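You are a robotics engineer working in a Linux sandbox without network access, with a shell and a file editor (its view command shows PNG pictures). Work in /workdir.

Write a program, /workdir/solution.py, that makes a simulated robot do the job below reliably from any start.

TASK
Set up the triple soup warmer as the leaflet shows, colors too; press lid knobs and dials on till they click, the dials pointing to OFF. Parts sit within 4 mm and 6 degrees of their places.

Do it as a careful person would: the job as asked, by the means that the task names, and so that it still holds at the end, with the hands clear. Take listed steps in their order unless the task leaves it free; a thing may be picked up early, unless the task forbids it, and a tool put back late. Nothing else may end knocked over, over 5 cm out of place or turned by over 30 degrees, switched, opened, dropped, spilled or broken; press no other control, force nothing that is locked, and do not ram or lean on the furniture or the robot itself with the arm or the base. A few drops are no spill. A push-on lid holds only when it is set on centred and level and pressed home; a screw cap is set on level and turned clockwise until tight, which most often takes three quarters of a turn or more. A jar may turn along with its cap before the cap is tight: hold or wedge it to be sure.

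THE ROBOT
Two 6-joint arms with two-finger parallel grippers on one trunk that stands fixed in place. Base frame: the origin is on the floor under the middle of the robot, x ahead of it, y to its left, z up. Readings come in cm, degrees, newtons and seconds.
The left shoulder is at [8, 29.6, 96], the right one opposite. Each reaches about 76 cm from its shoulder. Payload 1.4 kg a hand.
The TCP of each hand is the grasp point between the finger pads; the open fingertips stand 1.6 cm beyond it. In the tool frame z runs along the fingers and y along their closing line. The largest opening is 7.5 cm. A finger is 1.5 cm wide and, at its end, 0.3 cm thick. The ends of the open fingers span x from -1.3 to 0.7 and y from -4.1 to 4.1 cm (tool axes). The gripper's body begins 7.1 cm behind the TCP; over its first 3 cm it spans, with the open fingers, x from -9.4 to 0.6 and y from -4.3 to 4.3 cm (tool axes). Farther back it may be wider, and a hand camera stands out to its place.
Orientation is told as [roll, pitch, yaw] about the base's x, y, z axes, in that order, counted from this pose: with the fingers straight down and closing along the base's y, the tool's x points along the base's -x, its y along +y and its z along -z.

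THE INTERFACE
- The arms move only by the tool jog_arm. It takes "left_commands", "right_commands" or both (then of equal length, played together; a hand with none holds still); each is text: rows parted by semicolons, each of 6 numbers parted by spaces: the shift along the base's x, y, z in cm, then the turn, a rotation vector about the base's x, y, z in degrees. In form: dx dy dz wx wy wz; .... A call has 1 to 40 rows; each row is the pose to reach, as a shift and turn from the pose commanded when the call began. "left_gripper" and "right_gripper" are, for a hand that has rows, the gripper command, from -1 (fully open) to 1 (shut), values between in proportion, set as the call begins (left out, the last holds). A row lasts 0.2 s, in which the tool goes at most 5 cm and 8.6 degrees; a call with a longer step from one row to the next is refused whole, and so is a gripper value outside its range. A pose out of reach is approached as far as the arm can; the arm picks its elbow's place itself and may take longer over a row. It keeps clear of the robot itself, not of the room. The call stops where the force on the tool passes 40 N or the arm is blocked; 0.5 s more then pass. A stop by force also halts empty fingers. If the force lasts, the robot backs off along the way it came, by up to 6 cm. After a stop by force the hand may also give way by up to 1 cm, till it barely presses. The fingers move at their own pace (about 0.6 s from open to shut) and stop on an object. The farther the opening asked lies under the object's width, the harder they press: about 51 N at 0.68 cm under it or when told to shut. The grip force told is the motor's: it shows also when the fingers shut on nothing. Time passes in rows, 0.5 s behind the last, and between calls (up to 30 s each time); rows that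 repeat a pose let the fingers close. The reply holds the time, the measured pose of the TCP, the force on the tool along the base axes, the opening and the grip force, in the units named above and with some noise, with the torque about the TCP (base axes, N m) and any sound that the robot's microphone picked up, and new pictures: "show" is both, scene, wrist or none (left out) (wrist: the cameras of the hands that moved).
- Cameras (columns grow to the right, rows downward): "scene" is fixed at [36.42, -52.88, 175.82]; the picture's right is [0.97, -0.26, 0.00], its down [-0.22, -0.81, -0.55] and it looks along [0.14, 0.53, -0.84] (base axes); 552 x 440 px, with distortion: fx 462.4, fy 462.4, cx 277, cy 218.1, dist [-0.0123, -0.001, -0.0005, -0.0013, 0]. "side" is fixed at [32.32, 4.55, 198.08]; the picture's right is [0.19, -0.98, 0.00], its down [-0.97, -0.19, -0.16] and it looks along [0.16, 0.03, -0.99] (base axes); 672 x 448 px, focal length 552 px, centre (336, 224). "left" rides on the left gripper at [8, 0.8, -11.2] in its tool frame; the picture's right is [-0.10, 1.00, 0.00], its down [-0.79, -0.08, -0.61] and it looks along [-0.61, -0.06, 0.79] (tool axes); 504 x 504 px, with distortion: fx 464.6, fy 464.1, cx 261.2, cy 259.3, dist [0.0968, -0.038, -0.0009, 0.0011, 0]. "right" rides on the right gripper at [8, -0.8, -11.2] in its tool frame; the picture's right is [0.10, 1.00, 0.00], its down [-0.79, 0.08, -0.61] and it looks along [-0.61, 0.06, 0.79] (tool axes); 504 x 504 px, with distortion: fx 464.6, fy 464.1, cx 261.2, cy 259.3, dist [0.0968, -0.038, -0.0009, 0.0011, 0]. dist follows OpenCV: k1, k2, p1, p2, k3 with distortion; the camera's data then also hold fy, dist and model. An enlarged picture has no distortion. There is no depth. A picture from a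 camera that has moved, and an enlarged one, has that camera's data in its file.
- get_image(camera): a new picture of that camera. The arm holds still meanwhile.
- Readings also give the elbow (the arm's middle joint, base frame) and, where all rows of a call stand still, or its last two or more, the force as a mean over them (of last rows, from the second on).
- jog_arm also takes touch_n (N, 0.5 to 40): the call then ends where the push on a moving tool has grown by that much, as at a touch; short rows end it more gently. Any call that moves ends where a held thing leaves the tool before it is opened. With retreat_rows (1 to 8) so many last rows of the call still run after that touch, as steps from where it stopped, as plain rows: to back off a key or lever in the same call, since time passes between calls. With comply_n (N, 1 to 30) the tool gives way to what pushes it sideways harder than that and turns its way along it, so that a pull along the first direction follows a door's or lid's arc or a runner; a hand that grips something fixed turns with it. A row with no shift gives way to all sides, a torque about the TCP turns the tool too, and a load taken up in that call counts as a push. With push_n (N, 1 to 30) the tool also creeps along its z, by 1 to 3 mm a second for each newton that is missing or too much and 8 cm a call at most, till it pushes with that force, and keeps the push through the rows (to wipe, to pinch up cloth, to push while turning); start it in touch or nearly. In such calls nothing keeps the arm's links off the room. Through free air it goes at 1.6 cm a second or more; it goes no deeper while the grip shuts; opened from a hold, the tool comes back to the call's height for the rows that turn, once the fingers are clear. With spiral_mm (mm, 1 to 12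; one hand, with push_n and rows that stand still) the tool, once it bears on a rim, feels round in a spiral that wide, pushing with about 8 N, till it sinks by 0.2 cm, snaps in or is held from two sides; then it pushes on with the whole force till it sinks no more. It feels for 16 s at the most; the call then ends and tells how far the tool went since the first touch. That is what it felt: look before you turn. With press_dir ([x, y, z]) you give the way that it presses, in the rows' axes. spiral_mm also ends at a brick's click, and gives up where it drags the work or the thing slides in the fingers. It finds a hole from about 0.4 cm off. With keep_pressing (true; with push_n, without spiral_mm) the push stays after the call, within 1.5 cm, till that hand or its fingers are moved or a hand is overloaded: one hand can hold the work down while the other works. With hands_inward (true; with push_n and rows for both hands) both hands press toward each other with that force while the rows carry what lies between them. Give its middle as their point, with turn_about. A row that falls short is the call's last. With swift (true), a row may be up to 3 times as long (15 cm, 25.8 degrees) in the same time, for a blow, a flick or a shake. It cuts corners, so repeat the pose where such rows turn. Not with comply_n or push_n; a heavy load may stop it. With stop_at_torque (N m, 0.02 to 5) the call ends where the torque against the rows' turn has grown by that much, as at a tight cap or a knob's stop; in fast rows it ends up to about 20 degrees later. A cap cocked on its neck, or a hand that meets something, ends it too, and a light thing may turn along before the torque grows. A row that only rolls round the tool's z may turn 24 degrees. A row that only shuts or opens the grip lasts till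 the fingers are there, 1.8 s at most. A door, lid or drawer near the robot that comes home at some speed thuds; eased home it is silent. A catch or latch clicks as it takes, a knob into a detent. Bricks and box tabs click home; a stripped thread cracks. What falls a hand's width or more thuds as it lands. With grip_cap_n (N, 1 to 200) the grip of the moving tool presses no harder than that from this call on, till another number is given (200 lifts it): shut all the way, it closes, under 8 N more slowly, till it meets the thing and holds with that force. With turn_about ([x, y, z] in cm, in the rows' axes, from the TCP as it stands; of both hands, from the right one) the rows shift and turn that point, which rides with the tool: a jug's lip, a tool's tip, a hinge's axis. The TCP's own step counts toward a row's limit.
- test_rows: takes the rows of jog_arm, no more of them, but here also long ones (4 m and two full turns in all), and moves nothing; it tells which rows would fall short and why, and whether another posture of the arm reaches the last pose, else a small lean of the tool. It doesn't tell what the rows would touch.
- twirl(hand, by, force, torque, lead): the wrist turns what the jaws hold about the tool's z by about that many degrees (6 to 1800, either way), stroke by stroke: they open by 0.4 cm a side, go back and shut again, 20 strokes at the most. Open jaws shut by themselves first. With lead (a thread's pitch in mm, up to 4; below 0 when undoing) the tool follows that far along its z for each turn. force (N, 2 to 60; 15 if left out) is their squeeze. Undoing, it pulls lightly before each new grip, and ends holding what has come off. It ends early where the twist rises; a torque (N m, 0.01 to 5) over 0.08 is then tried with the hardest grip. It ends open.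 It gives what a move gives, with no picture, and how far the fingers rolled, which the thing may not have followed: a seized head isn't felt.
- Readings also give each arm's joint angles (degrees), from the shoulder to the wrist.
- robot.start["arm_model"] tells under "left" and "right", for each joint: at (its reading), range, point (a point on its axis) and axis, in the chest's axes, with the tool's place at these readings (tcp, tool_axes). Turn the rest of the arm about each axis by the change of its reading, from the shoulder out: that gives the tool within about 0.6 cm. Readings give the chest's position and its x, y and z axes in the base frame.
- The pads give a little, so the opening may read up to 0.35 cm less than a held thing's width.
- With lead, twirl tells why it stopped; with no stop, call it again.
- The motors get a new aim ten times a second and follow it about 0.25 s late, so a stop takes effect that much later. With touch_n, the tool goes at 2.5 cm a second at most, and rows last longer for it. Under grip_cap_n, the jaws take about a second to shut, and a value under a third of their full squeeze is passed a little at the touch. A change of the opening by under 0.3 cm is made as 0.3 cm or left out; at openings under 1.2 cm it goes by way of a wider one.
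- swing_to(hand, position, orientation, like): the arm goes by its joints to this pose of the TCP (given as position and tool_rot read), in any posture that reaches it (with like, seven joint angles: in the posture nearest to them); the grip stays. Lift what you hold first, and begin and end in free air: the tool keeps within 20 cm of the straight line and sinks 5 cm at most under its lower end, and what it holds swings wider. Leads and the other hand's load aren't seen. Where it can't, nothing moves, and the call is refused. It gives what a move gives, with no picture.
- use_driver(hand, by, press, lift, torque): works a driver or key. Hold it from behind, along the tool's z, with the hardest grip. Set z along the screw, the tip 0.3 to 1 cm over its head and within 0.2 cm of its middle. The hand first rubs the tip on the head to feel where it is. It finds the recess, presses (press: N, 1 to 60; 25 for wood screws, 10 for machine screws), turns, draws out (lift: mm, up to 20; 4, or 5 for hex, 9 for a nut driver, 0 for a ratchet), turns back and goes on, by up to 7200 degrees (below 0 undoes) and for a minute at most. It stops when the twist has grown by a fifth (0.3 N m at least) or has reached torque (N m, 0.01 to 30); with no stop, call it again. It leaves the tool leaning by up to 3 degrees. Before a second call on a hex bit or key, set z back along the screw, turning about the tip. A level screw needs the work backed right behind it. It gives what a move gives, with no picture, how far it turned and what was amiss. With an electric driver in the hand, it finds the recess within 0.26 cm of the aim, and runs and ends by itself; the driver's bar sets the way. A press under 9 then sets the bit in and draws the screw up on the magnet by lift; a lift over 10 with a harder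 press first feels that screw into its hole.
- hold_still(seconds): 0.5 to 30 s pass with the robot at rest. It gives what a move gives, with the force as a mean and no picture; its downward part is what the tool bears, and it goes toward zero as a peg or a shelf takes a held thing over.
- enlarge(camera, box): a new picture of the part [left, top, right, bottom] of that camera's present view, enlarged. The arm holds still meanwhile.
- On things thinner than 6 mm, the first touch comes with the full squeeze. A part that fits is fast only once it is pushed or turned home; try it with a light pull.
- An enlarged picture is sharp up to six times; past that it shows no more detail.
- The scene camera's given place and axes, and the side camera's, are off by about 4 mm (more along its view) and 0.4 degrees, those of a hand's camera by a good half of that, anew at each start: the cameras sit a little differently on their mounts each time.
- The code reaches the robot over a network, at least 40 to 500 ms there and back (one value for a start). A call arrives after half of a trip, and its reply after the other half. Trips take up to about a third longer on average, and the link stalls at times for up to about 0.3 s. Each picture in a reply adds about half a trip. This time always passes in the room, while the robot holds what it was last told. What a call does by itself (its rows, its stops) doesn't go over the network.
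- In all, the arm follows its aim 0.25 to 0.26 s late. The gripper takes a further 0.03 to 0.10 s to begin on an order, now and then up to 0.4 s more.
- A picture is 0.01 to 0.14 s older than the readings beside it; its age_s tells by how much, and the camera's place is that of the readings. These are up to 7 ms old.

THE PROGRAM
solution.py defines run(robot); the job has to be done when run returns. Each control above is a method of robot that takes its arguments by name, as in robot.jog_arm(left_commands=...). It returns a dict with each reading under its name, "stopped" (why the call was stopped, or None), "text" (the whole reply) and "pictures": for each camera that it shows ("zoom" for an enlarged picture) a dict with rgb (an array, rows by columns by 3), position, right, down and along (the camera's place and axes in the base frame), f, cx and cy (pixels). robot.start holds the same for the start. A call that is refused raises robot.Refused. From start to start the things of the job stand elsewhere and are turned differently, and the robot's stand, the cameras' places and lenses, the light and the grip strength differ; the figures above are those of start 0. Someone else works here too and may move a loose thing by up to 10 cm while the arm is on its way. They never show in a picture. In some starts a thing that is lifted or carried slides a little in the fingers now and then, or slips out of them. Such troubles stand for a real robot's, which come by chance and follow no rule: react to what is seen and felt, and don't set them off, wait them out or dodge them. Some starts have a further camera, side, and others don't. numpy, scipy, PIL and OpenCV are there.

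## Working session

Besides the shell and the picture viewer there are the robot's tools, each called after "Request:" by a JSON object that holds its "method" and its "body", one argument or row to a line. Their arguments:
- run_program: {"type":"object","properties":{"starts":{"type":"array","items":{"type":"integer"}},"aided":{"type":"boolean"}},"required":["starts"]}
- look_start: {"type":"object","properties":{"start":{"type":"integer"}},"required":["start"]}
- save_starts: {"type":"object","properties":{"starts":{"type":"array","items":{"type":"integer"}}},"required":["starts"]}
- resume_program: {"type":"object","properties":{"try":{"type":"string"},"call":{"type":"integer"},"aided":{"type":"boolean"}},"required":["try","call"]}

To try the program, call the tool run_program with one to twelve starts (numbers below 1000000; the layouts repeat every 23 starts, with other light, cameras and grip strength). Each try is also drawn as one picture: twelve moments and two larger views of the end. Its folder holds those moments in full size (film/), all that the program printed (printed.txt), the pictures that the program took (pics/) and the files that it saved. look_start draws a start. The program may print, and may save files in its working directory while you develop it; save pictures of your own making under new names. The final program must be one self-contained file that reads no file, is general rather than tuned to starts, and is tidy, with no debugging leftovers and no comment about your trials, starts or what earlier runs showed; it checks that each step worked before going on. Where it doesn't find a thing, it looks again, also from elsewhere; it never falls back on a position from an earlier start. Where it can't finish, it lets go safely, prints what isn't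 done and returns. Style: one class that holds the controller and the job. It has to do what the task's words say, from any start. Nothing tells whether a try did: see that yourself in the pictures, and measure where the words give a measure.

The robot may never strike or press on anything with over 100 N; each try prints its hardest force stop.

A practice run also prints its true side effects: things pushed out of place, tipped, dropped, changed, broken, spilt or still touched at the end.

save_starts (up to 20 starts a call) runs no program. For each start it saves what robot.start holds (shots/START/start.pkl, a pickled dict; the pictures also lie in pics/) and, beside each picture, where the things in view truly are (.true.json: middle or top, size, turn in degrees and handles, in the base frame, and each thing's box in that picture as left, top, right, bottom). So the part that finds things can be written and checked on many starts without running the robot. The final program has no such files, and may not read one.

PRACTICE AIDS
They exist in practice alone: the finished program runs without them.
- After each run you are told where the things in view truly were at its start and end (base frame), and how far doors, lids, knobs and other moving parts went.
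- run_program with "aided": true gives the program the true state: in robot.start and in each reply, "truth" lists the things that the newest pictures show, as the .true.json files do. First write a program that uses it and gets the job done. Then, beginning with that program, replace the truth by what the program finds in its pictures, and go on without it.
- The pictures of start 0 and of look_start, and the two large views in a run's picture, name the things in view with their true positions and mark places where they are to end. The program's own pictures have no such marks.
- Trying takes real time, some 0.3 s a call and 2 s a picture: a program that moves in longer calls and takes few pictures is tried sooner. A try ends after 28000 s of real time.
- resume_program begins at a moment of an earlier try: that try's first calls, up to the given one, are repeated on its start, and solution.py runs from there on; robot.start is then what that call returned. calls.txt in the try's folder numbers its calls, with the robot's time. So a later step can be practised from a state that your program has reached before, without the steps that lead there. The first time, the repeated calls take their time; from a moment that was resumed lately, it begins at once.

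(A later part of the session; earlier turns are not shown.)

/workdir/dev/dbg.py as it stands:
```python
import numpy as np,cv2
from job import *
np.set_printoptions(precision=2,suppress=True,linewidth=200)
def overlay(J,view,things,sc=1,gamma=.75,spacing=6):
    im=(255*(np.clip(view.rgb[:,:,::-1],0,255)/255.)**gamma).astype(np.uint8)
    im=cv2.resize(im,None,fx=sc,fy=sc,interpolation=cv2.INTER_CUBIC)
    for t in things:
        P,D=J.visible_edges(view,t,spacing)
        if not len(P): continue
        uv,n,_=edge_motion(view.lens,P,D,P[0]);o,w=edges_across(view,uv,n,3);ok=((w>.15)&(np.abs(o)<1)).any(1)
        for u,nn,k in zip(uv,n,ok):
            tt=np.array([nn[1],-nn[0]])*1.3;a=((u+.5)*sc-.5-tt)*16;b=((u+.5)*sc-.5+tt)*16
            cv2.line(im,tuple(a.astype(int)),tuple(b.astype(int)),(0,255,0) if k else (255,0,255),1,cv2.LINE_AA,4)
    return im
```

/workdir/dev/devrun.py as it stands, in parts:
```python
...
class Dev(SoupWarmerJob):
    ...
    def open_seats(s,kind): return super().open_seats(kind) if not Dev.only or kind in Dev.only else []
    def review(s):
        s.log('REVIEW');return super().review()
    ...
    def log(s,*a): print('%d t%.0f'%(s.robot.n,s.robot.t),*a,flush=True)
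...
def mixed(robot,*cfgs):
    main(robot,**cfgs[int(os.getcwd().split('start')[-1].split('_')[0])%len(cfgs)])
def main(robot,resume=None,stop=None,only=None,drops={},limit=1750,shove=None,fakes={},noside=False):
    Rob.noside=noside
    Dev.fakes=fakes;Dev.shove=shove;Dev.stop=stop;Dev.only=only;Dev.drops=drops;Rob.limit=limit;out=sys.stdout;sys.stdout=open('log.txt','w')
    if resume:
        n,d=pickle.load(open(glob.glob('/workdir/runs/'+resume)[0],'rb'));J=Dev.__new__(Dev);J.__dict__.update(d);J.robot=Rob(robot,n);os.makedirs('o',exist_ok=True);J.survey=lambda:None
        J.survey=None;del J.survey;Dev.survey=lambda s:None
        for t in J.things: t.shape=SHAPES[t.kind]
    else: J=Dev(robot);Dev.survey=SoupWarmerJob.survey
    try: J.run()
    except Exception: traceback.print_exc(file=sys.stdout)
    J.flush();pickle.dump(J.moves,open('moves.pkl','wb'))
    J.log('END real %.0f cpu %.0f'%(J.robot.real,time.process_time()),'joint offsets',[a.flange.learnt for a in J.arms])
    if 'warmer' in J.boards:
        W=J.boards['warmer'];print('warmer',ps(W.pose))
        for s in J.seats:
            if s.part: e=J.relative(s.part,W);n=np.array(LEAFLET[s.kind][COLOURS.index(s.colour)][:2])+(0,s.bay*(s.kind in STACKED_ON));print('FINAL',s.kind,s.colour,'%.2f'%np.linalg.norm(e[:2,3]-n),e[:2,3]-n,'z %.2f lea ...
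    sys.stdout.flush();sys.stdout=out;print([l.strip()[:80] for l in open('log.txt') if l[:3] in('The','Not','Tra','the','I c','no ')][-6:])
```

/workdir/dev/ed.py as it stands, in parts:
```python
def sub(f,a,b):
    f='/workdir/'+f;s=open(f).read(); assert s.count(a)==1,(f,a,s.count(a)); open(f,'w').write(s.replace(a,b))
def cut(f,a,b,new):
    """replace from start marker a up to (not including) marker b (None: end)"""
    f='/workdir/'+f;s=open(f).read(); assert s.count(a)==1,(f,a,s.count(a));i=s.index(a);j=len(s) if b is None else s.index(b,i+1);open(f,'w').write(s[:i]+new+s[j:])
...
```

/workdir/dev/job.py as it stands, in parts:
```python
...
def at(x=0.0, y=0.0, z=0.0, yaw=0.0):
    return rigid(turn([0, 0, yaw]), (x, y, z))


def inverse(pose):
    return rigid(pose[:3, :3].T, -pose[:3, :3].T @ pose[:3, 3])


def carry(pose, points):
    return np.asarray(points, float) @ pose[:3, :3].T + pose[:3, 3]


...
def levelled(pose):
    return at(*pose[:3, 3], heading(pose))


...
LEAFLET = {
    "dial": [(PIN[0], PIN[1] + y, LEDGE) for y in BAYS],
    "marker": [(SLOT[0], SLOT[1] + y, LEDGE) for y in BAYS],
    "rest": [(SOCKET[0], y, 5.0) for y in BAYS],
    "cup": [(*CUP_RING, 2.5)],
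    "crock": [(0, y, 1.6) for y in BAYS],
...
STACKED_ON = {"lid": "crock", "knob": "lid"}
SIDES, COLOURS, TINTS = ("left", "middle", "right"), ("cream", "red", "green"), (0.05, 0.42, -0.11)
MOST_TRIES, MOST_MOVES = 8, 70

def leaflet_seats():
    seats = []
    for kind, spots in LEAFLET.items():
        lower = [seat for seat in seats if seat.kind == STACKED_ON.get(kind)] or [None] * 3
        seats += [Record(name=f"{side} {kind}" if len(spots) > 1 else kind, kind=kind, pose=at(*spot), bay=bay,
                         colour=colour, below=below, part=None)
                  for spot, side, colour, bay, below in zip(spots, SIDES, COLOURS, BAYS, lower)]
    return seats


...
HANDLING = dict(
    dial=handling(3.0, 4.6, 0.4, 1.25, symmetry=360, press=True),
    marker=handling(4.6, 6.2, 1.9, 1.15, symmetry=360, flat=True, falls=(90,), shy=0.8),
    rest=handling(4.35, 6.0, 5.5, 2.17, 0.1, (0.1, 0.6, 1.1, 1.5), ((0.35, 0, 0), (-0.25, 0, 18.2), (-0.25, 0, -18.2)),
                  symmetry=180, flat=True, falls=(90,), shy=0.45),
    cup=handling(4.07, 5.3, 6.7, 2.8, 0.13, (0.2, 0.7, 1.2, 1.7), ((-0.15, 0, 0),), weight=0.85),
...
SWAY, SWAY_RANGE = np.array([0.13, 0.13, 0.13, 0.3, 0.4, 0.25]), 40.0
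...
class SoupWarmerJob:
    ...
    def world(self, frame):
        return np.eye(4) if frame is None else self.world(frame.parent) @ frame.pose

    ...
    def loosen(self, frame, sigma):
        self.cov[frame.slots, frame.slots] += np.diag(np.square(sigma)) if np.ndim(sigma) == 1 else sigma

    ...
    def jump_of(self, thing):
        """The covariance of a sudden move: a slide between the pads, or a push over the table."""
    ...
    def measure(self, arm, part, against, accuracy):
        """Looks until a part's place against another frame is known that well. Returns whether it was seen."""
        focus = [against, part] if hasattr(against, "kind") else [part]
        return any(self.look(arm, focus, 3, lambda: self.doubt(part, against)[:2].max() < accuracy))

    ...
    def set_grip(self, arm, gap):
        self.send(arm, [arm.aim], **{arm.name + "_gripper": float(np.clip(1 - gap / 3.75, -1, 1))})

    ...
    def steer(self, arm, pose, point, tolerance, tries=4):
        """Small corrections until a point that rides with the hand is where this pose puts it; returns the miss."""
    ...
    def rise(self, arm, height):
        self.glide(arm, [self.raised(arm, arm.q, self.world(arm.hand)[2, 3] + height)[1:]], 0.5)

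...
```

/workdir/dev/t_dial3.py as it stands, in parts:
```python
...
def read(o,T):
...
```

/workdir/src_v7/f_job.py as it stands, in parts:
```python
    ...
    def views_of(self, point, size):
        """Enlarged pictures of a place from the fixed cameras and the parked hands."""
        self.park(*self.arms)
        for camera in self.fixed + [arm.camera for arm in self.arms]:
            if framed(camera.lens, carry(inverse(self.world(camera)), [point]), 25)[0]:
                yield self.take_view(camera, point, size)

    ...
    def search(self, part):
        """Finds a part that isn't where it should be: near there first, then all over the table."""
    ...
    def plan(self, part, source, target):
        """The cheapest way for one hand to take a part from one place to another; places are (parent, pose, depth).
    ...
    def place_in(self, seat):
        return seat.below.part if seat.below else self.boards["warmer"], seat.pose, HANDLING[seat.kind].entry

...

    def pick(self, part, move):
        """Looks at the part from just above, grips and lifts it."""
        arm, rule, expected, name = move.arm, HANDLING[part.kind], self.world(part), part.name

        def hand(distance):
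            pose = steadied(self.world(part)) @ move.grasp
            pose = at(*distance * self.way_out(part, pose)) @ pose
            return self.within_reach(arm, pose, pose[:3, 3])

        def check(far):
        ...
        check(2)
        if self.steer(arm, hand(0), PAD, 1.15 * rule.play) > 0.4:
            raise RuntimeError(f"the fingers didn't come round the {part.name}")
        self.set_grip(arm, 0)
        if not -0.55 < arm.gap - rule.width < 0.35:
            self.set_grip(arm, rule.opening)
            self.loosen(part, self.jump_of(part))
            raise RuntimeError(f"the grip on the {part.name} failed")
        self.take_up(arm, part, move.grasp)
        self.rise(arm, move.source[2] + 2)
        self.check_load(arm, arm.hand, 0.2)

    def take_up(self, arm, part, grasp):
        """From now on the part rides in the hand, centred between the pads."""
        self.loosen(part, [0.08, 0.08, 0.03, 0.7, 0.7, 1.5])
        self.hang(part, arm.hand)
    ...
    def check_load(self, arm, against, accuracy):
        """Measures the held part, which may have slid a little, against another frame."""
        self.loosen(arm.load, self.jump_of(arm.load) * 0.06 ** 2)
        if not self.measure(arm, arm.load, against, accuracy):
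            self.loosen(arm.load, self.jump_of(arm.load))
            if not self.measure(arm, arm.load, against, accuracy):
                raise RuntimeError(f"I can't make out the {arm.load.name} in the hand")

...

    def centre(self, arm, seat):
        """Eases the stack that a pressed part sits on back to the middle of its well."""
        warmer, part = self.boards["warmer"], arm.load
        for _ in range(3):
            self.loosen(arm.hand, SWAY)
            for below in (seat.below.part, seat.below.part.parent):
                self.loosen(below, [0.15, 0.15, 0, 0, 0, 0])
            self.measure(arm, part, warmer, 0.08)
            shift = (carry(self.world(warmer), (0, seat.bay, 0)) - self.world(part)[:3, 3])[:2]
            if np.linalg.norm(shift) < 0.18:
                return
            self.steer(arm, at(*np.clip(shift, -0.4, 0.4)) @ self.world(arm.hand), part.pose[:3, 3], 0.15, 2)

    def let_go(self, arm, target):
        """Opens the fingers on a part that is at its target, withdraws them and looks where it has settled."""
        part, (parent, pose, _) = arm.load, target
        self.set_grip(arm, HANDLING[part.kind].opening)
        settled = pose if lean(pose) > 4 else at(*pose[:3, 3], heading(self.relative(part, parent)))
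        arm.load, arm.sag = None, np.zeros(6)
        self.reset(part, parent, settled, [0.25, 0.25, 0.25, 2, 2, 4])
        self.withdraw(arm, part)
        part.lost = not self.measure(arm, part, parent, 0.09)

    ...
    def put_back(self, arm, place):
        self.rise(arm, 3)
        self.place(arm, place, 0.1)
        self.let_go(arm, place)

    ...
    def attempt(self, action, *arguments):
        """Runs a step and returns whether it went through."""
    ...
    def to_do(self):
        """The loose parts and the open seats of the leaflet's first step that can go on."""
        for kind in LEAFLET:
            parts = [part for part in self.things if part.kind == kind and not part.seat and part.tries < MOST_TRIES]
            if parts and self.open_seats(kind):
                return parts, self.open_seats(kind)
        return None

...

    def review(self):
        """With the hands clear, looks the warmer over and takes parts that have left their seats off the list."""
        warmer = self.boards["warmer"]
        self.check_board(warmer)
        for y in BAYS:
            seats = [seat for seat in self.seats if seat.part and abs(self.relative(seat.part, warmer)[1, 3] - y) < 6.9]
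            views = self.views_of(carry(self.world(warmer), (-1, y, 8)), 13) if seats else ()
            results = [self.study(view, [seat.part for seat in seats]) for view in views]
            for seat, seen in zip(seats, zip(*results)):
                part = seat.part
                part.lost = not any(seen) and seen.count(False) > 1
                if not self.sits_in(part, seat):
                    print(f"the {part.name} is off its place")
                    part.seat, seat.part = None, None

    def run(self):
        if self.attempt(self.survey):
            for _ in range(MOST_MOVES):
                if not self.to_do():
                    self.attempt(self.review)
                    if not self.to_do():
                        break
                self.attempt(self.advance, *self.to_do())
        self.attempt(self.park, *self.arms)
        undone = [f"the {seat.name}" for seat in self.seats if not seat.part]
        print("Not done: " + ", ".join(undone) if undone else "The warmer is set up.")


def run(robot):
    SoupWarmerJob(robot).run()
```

View /workdir/v/end_d.png

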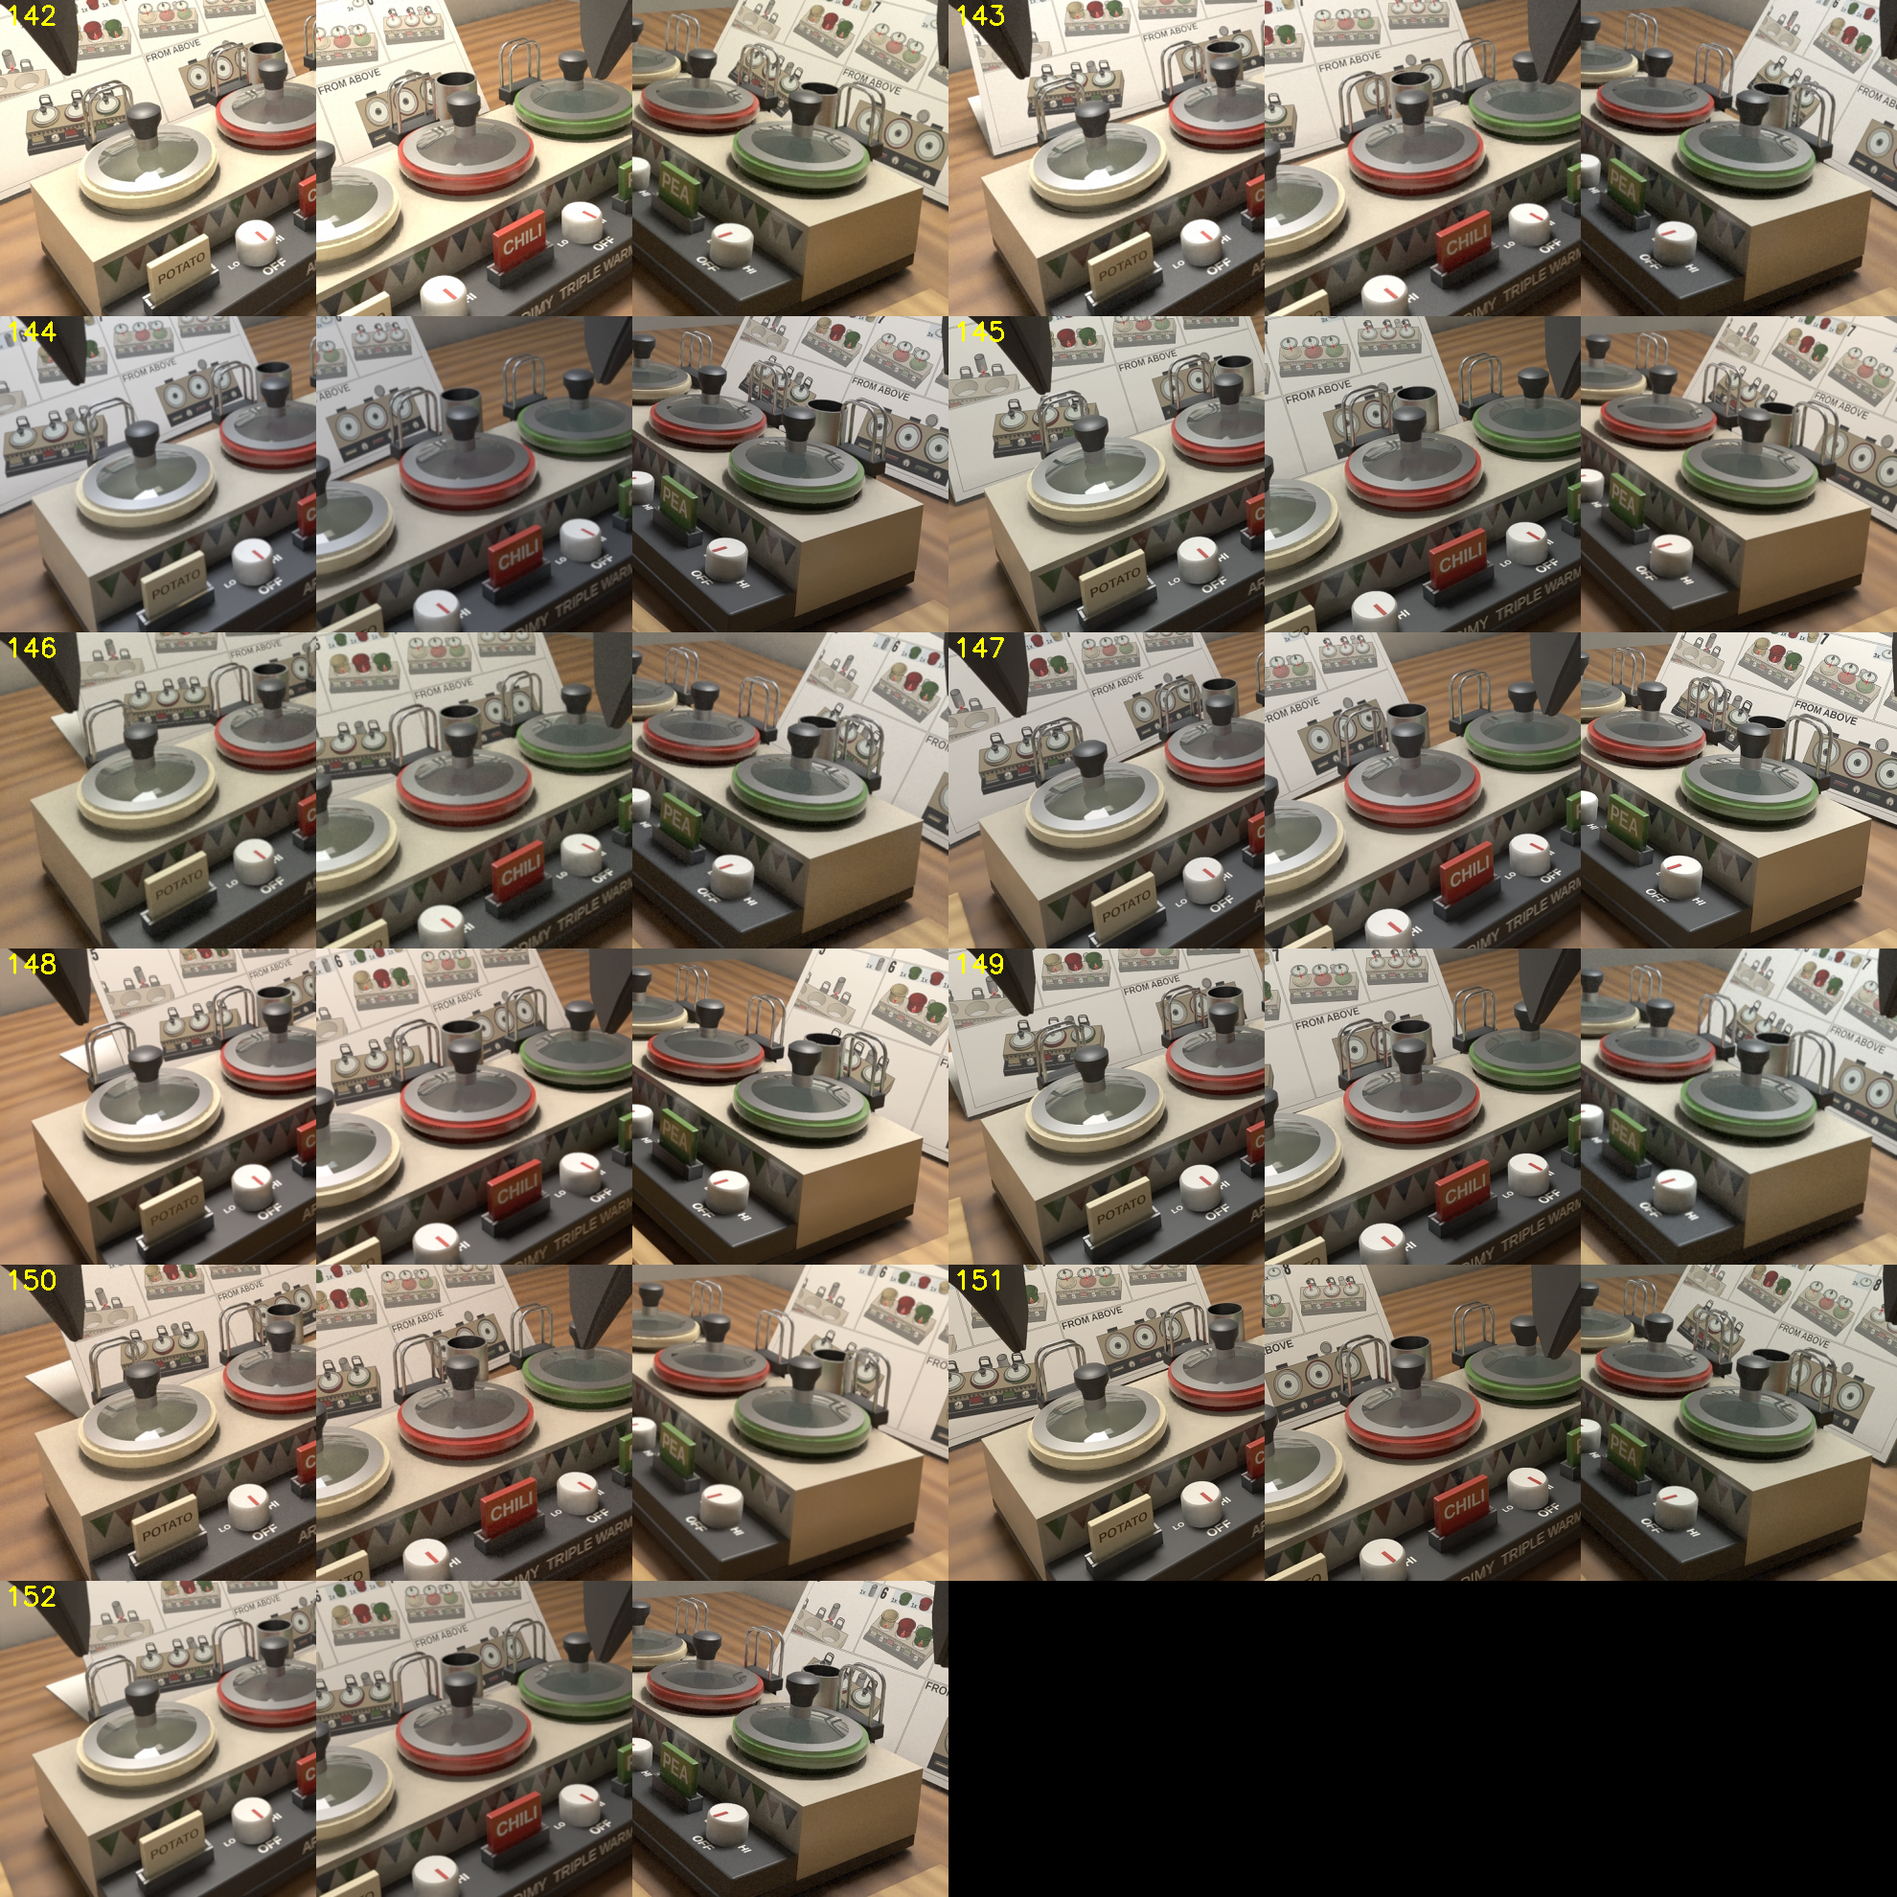

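```bash
cd /workdir; tail -62 runs/035_start144/calls.txt | awk '{printf "%s:%s:%s  ",$1,$2,$4} END{print ""}'; grep -n "knob" runs/033_start119/log.txt | grep -n "PICK" ; awk '/PICK knob/{n++} n==3' runs/033_start119/log.txt | cut -c1-210 | sed -n 8,40p
```

```text
451:917.9:get_image  452:920.7:jog_arm  453:922.1:jog_arm  454:923.5:jog_arm  455:925.1:jog_arm  456:926.3:jog_arm  457:931.7:jog_arm  458:935.1:jog_arm  459:935.2:get_image  460:938.3:jog_arm  461:938.4:get_image  462:941.0:jog_arm  463:942.8:jog_arm  464:942.9:get_image  465:952.0:jog_arm  466:952.1:get_image  467:954.3:jog_arm  468:954.4:get_image  469:956.5:jog_arm  470:958.0:jog_arm  471:959.6:jog_arm  472:959.8:get_image  473:967.0:jog_arm  474:967.1:get_image  475:969.8:jog_arm  476:969.9:get_image  477:971.2:enlarge  478:974.1:jog_arm  479:975.5:jog_arm  480:976.9:jog_arm  481:979.4:jog_arm  482:983.8:jog_arm  483:983.9:get_image  484:986.9:jog_arm  485:988.3:jog_arm  486:988.4:get_image  487:991.7:jog_arm  488:993.1:jog_arm  489:993.2:get_image  490:996.1:jog_arm  491:997.6:jog_arm  492:998.8:jog_arm  493:1000.6:jog_arm  494:1000.7:get_image  495:1002.2:enlarge  496:1010.5:jog_arm  497:1010.6:enlarge  498:1012.1:enlarge  499:1013.3:enlarge  500:1014.6:enlarge  501:1015.5:enlarge  502:1016.8:enlarge  503:1018.3:enlarge  504:1019.7:enlarge  505:1020.9:enlarge  506:1022.6:enlarge  507:1024.4:enlarge  508:1025.8:enlarge  509:1027.2:enlarge  510:1029.1:enlarge  511:1030.9:enlarge  512:1032.2:enlarge  
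2:369:407 t833 PICK knob [51.93 -8.56 74.81 | -0.1 -0.2 0.2] left cost 1.1 tilt 40 az -40->2 drop 0.1 to [63.84 31.89 87.26] final lean 0->0
12:390:429 t884 PICK knob [51.98 -13.36 74.80 | -0.1 -0.3 1.2] left cost 1.5 tilt 46 az -39->-13 drop 0.1 to [64.24 18.54 87.21] final lean 0->0
22:409:448 t925 PICK knob [52.01 -18.16 74.80 | -0.2 -0.3 0.8] left cost 2.6 tilt 50 az -47->-20 drop 0.1 to [64.99  4.96 87.18] final lean 0->0
458 t951   see left re59 cu79 wa94 cr64 li80 kn81 | knob [-0.26 0.02 5.63 | 0.3 0.2 24.0] sd[0.06 0.07 0.03] inhand [1.33 -0.02 2.03 | -54.4 -121.4 24.5]
460 t953   see left re54 cu72 wa84 cr79 li80 kn88 | knob [-0.09 -0.15 4.96 | -0.0 -0.0 23.6] sd[0.05 0.06 0.03] inhand [1.33 -0.02 2.03 | -54.5 -121.5 24.4]
461 t953   see right re73 re44 wa70 li91 cr88 re44 li84 kn74 | knob [-0.09 -0.15 4.96 | 0.1 0.1 23.6] sd[0.03 0.03 0.02] inhand [1.33 -0.01 2.04 | -54.4 -121.4 24.5]
462 t958   steer 1 [ 0.07  0.15 -0.48 -0.   -0.1   0.44] -> [ 0.07  0.06 -0.28 -0.23 -0.05  0.46]
462 t958   lower from [-0.07 -0.06  1.63]
464 t961   push [-0. -0. -4.] 1 F [-2.9  1.2  3.5] off [-0.31  0.05 -0.29]
464 t961   lower True off [-0.31  0.05 -0.29  0.52  1.18  0.1 ] F [-2.9  1.2  3.5]
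    TEXT 465 heard: snap
465 t965   push [ -0.  -0. -17.] 6 F [ 0.4 -1.1  1.1] off [-0.21  0.01 -0.05]
466 t965   see left li83 re58 cr77 cu70 wa97 kn83 | knob [0.06 -13.57 10.98 | 0.0 -0.0 25.6] sd[0.06 0.05 0.02] inhand [1.32 -0.01 2.05 | -54.5 -121.8 24.4]
467 t967   grip 4.4 -> 4.42
469 t969   see left re56 cu85 wa87 cr78 li82 kn84 | knob [-0.07 0.03 2.87 | -0.6 -0.8 24.4] sd[0.07 0.08 0.05]
469 t969 REVIEW
471 t978   see scene li74 li81 li70 re72 re63 cr95 wa76 | warmer [64.89 18.36 74.01 | 0.1 -0.2 2.5] sd[0.28 0.34 0.07]
472 t978   see left li86 re45 li87 re70 li76 cr96 wa83 | warmer [64.89 18.35 74.00 | 0.1 -0.2 2.4] sd[0.27 0.34 0.07]
473 t978   see right li86 li88 re39! li83 re52 cr90 wa64 | warmer [64.87 18.31 74.04 | -0.0 -0.1 2.4] sd[0.27 0.34 0.03]
474 t978   see scene li77 wa87 cr89 re60 kn87 ma97 di87 ma81 re59 cr87 li78 kn97 | knob [9.47 3.63 7.27 | -0.1 0.0 39.3] sd[0.05 0.06 0.04]
475 t978   see left wa89 re45 li88 cr96 cu78 re81 di84 ma84 re51 cr93 li73 kn85 | knob [9.48 3.63 7.27 | -0.2 -0.0 39.2] sd[0.04 0.06 0.04]
476 t978   see right li86 wa76 cr97 ma88 ma88 kn66 di95 ma83 re53 cr92 li88 kn86 | knob [9.48 3.63 7.26 | -0.1 -0.1 39.1] sd[0.03 0.05 0.04]
476 t978 SEATED dial [-0.00 0.00 0.03 | 0.2 -0.3 0.8]
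476 t978 SEATED cream marker [-0.01 0.06 -0.01 | -0.0 -0.0 -0.6]
476 t978 SEATED rest [-0.05 -0.03 0.01 | 0.1 0.3 -0.2]
476 t978 SEATED cream crock [-0.02 0.21 0.04 | 0.1 -0.0 -9.4]
476 t978 SEATED lid [-0.02 0.15 0.04 | 0.0 -0.0 49.4]
476 t978 SEATED knob [0.01 -0.01 -0.00 | -0.2 -0.3 -0.0]
477 t978   see scene li76 wa82 li80 cr91 cr87 re76 di82 ma87 re66 cu66 cr91 li80 kn93 | knob [9.56 3.41 7.27 | -0.1 0.0 24.1] sd[0.03 0.05 0.04]
478 t978   see left wa92 re75 li84 li72 cr93 cr92 di93 ma83 re56 cu80 cr95 li85 kn88 | knob [9.56 3.41 7.27 | -0.1 0.0 24.1] sd[0.03 0.05 0.03]
479 t978   see right wa59 li86 li74 re46 cr90 cr92 di89 ma87 re41 cu70 cr92 li86 kn69 | knob [9.56 3.41 7.27 | -0.0 -0.1 24.1] sd[0.03 0.05 0.03]
479 t978 SEATED dial [0.00 0.00 0.03 | 0.2 -0.3 0.6]
479 t978 SEATED red marker [-0.04 -0.05 0.01 | 0.2 -0.4 -0.3]
479 t978 SEATED rest [-0.01 -0.02 0.01 | 0.4 0.2 0.4]
479 t978 SEATED cup [-0.12 -0.01 0.02 | -0.1 0.6 -16.5]
479 t978 SEATED red crock [0.11 0.08 0.03 | -0.1 0.0 -24.9]
```

```bash
cd /workdir; cat > dev/t_centre.py <<'E'
import sys,glob,re
import numpy as np
for d in sorted(sum([glob.glob('/workdir/runs/%s*'%p) for p in sys.argv[1:]],[])):
    L=open(d+'/log.txt').read()
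    for blk in L.split('PICK ')[1:]:
        if not blk.startswith('knob') or 'heard: snap' not in blk: continue
        seg=blk.split('heard: snap')[1].split('grip 4.4')[0];out=[];bay=None
        for l in seg.split('\n'):
            m=re.search(r'\| knob \[(\S+) (\S+) ',l)
            if m: x,y=map(float,m.groups());bay=round(y/13.5);out.append('(%.2f %.2f)'%(x,y-13.5*bay))
            m=re.search(r'steer (\d) \[(.*?)\] -> \[(.*?)\]',l)
            if m: out.append('s%s>%s'%(m.group(1),' '.join(m.group(3).split()[:2])))
        f=re.search(r'FINAL knob %s (\S+ \[.*?\])'%{1:'cream',0:'red',-1:'green',None:'x'}[bay],L)
        if any(o[0]=='s' for o in out): print(d[-3:],bay,*out,'FINAL',f and f.group(1))
E
python3 dev/t_centre.py 033; python3 - <<'E'
import glob,cv2,numpy as np
d='/workdir/runs/035_start144'
pn=sorted(f for f in glob.glob(d+'/pics/*.png') if '/000_' not in f)
calls=[int(l.split()[0]) for l in open(d+'/calls.txt') if l.split()[-1] in('get_image','enlarge')]
M=dict(zip(calls,pn))
cv2.imwrite('/workdir/v/s.png',np.hstack([cv2.resize(cv2.imread(M[n]),(400,400)) for n in(483,486,489,494)]))
E
```

```text
117 -1 (0.09 -0.19) s1>0. 0.03 (0.11 -0.03) FINAL 0.08 [ 0.05 -0.06]
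120 1 (-0.12 0.14) s1>0.03 0.01 (-0.04 0.02) FINAL 0.11 [-0.1   0.04]
121 1 (0.24 -0.04) s2>-0.21 0.04 (0.15 -0.01) FINAL 0.16 [ 0.16 -0.02]
121 -1 (-0.00 -0.22) s1>-0.03 0.08 (-0.01 -0.18) FINAL 0.17 [-0.05 -0.16]
122 -1 (0.27 -0.06) s1>-0.03 -0.03 (0.35 -0.25) (0.20 0.13) s1>-0.09 -0.03 (0.26 -0.28) s2>-0.18 0.02 FINAL 0.12 [ 0.11 -0.05]
123 -1 (0.35 -0.01) s2>-0.2 0.1 (0.27 -0.01) s1>-0.14 -0.06 (0.23 -0.01) s1>-0.14 -0.04 FINAL 0.15 [0.15 0.01]
124 1 (0.23 0.07) s1>-0.15 -0.09 (0.19 0.06) s1>-0.11 -0.06 (0.15 0.05) FINAL 0.19 [0.18 0.08]
124 0 (0.19 -0.05) s1>-0.14 0.02 (0.20 -0.04) s1>-0.13 0.05 (0.19 -0.04) s1>-0.09 0.01 FINAL 0.18 [ 0.18 -0.  ]
124 -1 (0.21 -0.26) s1>-0.04 0.03 (0.17 -0.16) s1>-0.06 0.1 (0.30 -0.36) (0.05 -0.09) FINAL 0.15 [ 0.02 -0.14]
125 1 (-0.18 -0.29) s1>0.06 0.15 (-0.08 -0.19) s1>0.11 0.14 (-0.08 -0.18) s2>0.08 0.13 FINAL 0.12 [-0.02 -0.12]
125 0 (-0.20 -0.22) s1>0.03 0.02 (-0.06 -0.17) FINAL 0.11 [-0.04 -0.1 ]
126 0 (0.23 0.09) s2>-0. 0.01 (0.06 -0.09) FINAL 0.13 [0.07 0.11]
127 -1 (-0.21 -0.13) s1>-0.08 -0.08 (-0.06 0.00) FINAL 0.19 [-0.18 -0.07]
128 1 (0.09 0.21) s1>-0.06 -0.18 (0.08 0.18) s1>-0.04 -0.18 (0.07 0.17) s1>-0.01 -0.12 FINAL 0.17 [0.11 0.13]
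128 -1 (0.18 -0.09) s1>-0.05 0.04 (0.10 -0.07) FINAL 0.15 [ 0.14 -0.03]
129 1 (-0.20 0.23) s1>0.02 -0.16 (0.02 0.20) s2>0.02 -0.14 (0.04 0.11) FINAL 0.12 [-0.02  0.12]
129 0 (0.20 0.06) s2>-0.15 -0.06 (0.19 0.03) s1>-0.1 -0.04 (0.16 0.03) FINAL 0.11 [0.07 0.08]
129 -1 (0.23 -0.14) s1>-0.06 0.06 (0.14 -0.10) FINAL 0.10 [ 0.04 -0.09]
```

View /workdir/v/s.png

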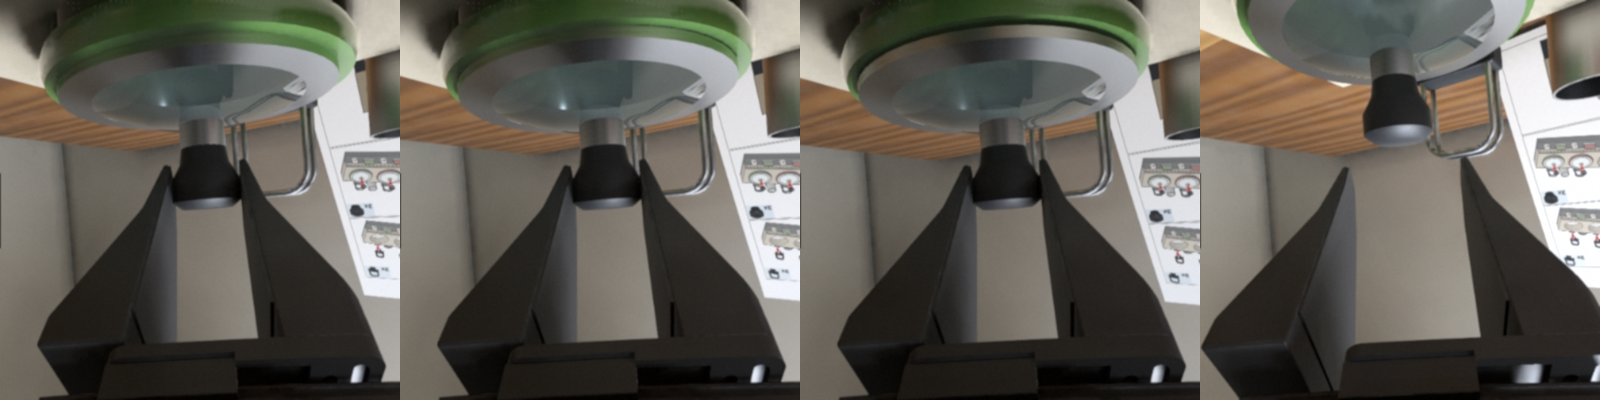

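```bash
cd /workdir; grep -n "def levelled" -A4 src/*.py; grep -n "\.bay\|bay=" src/*.py dev/*.py | cut -c1-140; grep -n "let_go" src/*.py dev/*.py | grep -v "dev/job.py" | cut -c1-120; grep -h -A2 "heard: snap" runs/033*/log.txt | grep -o "| knob \[[^]]*\]" | awk '{z=$5; a=$7; b=$8; print z, sqrt(a*a+b*b)}' | sort -n | awk '{printf "%s/%.1f ",$1,$2}'
```

```text
src/a_geometry.py:86:def levelled(pose):
src/a_geometry.py-87-    return at(*pose[:3, 3], heading(pose))
src/a_geometry.py-88-
src/a_geometry.py-89-
src/a_geometry.py-90-def steadied(pose):
src/b_kit.py:134:        seats += [Record(name=f"{side} {kind}" if len(spots) > 1 else kind, kind=kind, pose=at(*spot), bay=bay,
src/f_job.py:455:            shift = (carry(self.world(warmer), (0, seat.bay, 0)) - self.world(part)[:3, 3])[:2]
dev/devrun.py:124:            if s.part: e=J.relative(s.part,W);n=np.array(LEAFLET[s.kind][COLOURS.index(s.colour)][:2])+(0,s.bay*(s.kind in
dev/job.py:387:        seats += [Record(name=f"{side} {kind}" if len(spots) > 1 else kind, kind=kind, pose=at(*spot), bay=bay,
dev/job.py:1672:            shift = (carry(self.world(warmer), (0, seat.bay, 0)) - self.world(part)[:3, 3])[:2]
dev/job_025.py:1488:        shift = carry(self.world(warmer), (0, seat.bay, 0)) - self.world(part)[:3, 3]
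dev/job_025.py:1589:            self.seats += [Record(kind=kind, parent=parent, pose=at(*spot), colour=colour, bay=bay, part=None,
dev/t_centre.py:7:        seg=blk.split('heard: snap')[1].split('grip 4.4')[0];out=[];bay=None
dev/t_centre.py:10:            if m: x,y=map(float,m.groups());bay=round(y/13.5);out.append('(%.2f %.2f)'%(x,y-13.5*bay))
dev/t_right.py:8:        seats=[Record(kind=k,parent=p,pose=at(*spot),colour=c,bay=b,part=None,place=(p,at(*spot),HANDLING[k].entry)) for p,
dev/t_s2.py:20:g=dict(wx=6.5,wy=21.5,wr=5.215,bay=13.5,lx=-12.21,lz=3.58,sx=-9.5,sy=3.2,shx=.69,shy=2.73,sz=4.75,six=.45,siy=2.42,siz=4.7,px
src/f_job.py:460:    def let_go(self, arm, target):
src/f_job.py:489:        self.let_go(arm, place)
src/f_job.py:552:        self.let_go(move.arm, move.target)
dev/job_025.py:1491:    def let_go(self, arm, target):
dev/job_025.py:1520:                     lambda: arm.load and (self.place(arm, move.source, 0.1), self.let_go(arm, move.
dev/job_025.py:1563:        self.let_go(move.arm, move.target)
10.94/0.4 10.95/0.2 10.95/0.3 10.95/0.4 10.96/0.6 10.97/0.1 10.97/0.3 10.97/0.3 10.97/0.3 10.97/0.3 10.97/0.4 10.97/0.4 10.97/0.4 10.98/0.0 10.98/0.1 10.98/0.1 10.98/0.1 10.98/0.1 10.98/0.2 10.98/0.3 10.98/0.4 10.98/0.5 10.98/0.6 10.99/0.3 10.99/0.4 10.99/0.4 10.99/0.4 10.99/0.4 10.99/0.5 10.99/0.5 11.00/0.2 11.00/0.4 11.00/0.4 11.01/0.0 11.01/0.2 11.07/1.0 
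```

```bash
cd /workdir/dev; python3 - <<'E'
from ed import *
cut(K,'''        seats += [Record(name=f"{side} {kind}"''','''    return seats''','''        seats += [Record(name=f"{side} {kind}" if len(spots) > 1 else kind, kind=kind, pose=at(*spot), colour=colour,
                         below=below, spot=np.add(spot, below.spot if below else 0), part=None)
                  for spot, side, colour, below in zip(spots, SIDES, COLOURS, lower)]
''')
sub(F,'''    def pick(self, part, move):
        """Looks at the part from just above, grips and lifts it."""''','''    def grip(self, part, move):
        """Looks at the part from just above and takes hold of it."""''')
sub(F,'''        self.take_up(arm, part, move.grasp)
        self.rise(arm, move.source[2] + 2)
        self.check_load(arm, arm.hand, 0.2)
''','''        self.take_up(arm, part, move.grasp)

    def pick(self, part, move):
        self.grip(part, move)
        self.rise(move.arm, move.source[2] + 2)
        self.check_load(move.arm, move.arm.hand, 0.2)
''')
cut(F,'''    def centre(self, arm, seat):''','''        self.set_grip(arm, HANDLING[part.kind].opening)
        settled''','''    def way_home(self, seat):
        """From a seat's part to its place on the warmer; in a stack, the play of all that lies below adds up."""
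        return carry(self.world(self.boards["warmer"]), seat.spot) - self.world(seat.part)[:3, 3]

    def centre(self, arm, seat):
        """Eases the stack under a held knob to the middle of its well, keeping it down and level."""
        knob, lid = seat.part, seat.below.part
        for nudges in range(MOST_NUDGES + 1):
            self.loosen(arm.hand, SWAY)
            for below in (lid, lid.parent):
                self.loosen(below, [0.15, 0.15, 0, 0, 0, 0])
            self.measure(arm, knob, self.boards["warmer"], 0.08)
            way = self.way_home(seat)
            if nudges == MOST_NUDGES or np.linalg.norm(way * (1, 1, 0.5)) < 0.19 + 0.02 * nudges:
                return
            goal = at(*np.clip(way, -0.4, 0.4)) @ levelled(self.world(knob))
            self.steer(arm, goal @ inverse(knob.pose), knob.pose[:3, 3], 0.15, 2)

    def let_go(self, arm, part, target):
        """Opens the fingers on a part that is at its target, withdraws them and looks where it has settled."""
        parent, pose, _ = target
''')
sub(K,'MOST_TRIES, MOST_MOVES = 8, 70','MOST_TRIES, MOST_MOVES, MOST_NUDGES = 8, 70, 5')
sub(F,'''        self.place(arm, place, 0.1)
        self.let_go(arm, place)''','''        self.place(arm, place, 0.1)
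        self.let_go(arm, arm.load, place)''')
sub(F,'self.let_go(move.arm, move.target)','self.let_go(move.arm, part, move.target)')
sub(F,'''    def review(self):''','''    def stray_stack(self):
        """The seat of a knob whose lid and crock stand too far from the middle of their well."""
        return next((seat for seat in self.seats if seat.kind == "knob" and seat.part and seat.part.tries < MOST_TRIES
                     and np.linalg.norm(self.way_home(seat)[:2]) > 0.3), None)

    def recentre(self, seat):
        """Takes hold of a knob again to centre its stack."""
        knob, place = seat.part, self.place_in(seat)
        knob.tries += 2
        move = self.plan(knob, place, place)
        if not np.isfinite(move.cost):
            raise RuntimeError(f"no hand can take hold of the {seat.name}")
        if self.attempt(self.grip, knob, move):
            self.attempt(self.centre, move.arm, seat)
        self.let_go(move.arm, knob, place)

    def review(self):''')
sub(F,'''            views = self.views_of(carry(self.world(warmer), (-1, y, 8)), 13) if seats else ()
''','''            for seat in seats:
                self.loosen(seat.part, self.jump_of(seat.part) * (0 if seat.part.snapped else 0.2) ** 2)
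            views = self.views_of(carry(self.world(warmer), (-1, y, 8)), 13) if seats else ()
''')
cut(F,'''                if not self.to_do():
                    self.attempt(self.review)''','''        print("Not done''','''                if not self.to_do():
                    self.attempt(self.review)
                if self.to_do():
                    self.attempt(self.advance, *self.to_do())
                elif self.stray_stack():
                    self.attempt(self.recentre, self.stray_stack())
                else:
                    break
        self.attempt(self.park, *self.arms)
        undone = [f"the {seat.name}" for seat in self.seats
                  if not seat.part or np.linalg.norm(self.way_home(seat)[:2]) > 0.4]
''')
sub('dev/devrun.py',"n=np.array(LEAFLET[s.kind][COLOURS.index(s.colour)][:2])+(0,s.bay*(s.kind in STACKED_ON))","n=s.spot[:2]")
sub('dev/devrun.py','''    def review(s):''','''    spoil=False
    def centre(s,arm,seat):
        if Dev.spoil and not hasattr(seat,'spoilt') and s.luck.random()<Dev.spoil:
            seat.spoilt=True;spot=seat.spot;a=s.luck.uniform(0,6.3);seat.spot=spot+.45*np.array([np.cos(a),np.sin(a),0]);s.log('SPOIL',seat.spot-spot)
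            try: return super().centre(arm,seat)
            finally: seat.spot=spot
        seat.spoilt=True;return super().centre(arm,seat)
    def recentre(s,seat):
        s.log('RECENTRE',seat.name,s.way_home(seat));super().recentre(seat);s.log('RECENTRED',seat.name,s.way_home(seat))
    def review(s):''')
sub('dev/devrun.py',"fakes={},noside=False):\n","fakes={},noside=False,spoil=0):\n    Dev.spoil=spoil\n")
E
cd ..; python3 dev/build.py; awk 'length>120' dev/job.py; python3 dev/t_plan.py "[7]" | tail -3; cat dev/mk.sh; sed -n '/def place(self/,/def offset/p' src/f_job.py | grep -n "load"
```

```text
The warmer is set up.
7 diL26/3 diR38/3 diL36/4 maL20/1 maL26/2 maL34/2 reL56/2 reL58/2 reL60/4 cuL60/5d0.7 crL38/2 crL48/2 crL58/3 liR56/3 liL60/6 li*R38/0 liL40/1 knL40/1 knL46/1 knL50/2 rows 2088 73s
#!/bin/bash
# usage: mk.sh "resume='009*/ck_20.pkl',stop='marker'"
cd /workdir && python3 dev/build.py && cat > solution.py <<F
import sys
sys.path.insert(0,'/workdir/dev')
import devrun
def run(robot): devrun.main(robot,$1)
F
python3 -c "import sys;sys.path.insert(0,'dev');import devrun"
3:        part, rule, (parent, pose, depth) = arm.load, HANDLING[arm.load.kind], target
11:        self.check_load(arm, parent, 0.08)
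20:            self.check_load(arm, parent, rule.play * (0.5 if depth else 2))
```

```bash
cd /workdir; cat > solution.py <<'E'
import sys
sys.path.insert(0,'/workdir/dev')
import devrun
def run(robot):
    o=dict(limit=2600,only=('crock','lid','knob'),spoil=.7)
    devrun.mixed(robot,o,dict(o,noside=True))
E
python3 -c "import sys;sys.path.insert(0,'dev');import devrun"
```

```text
(no output)
```

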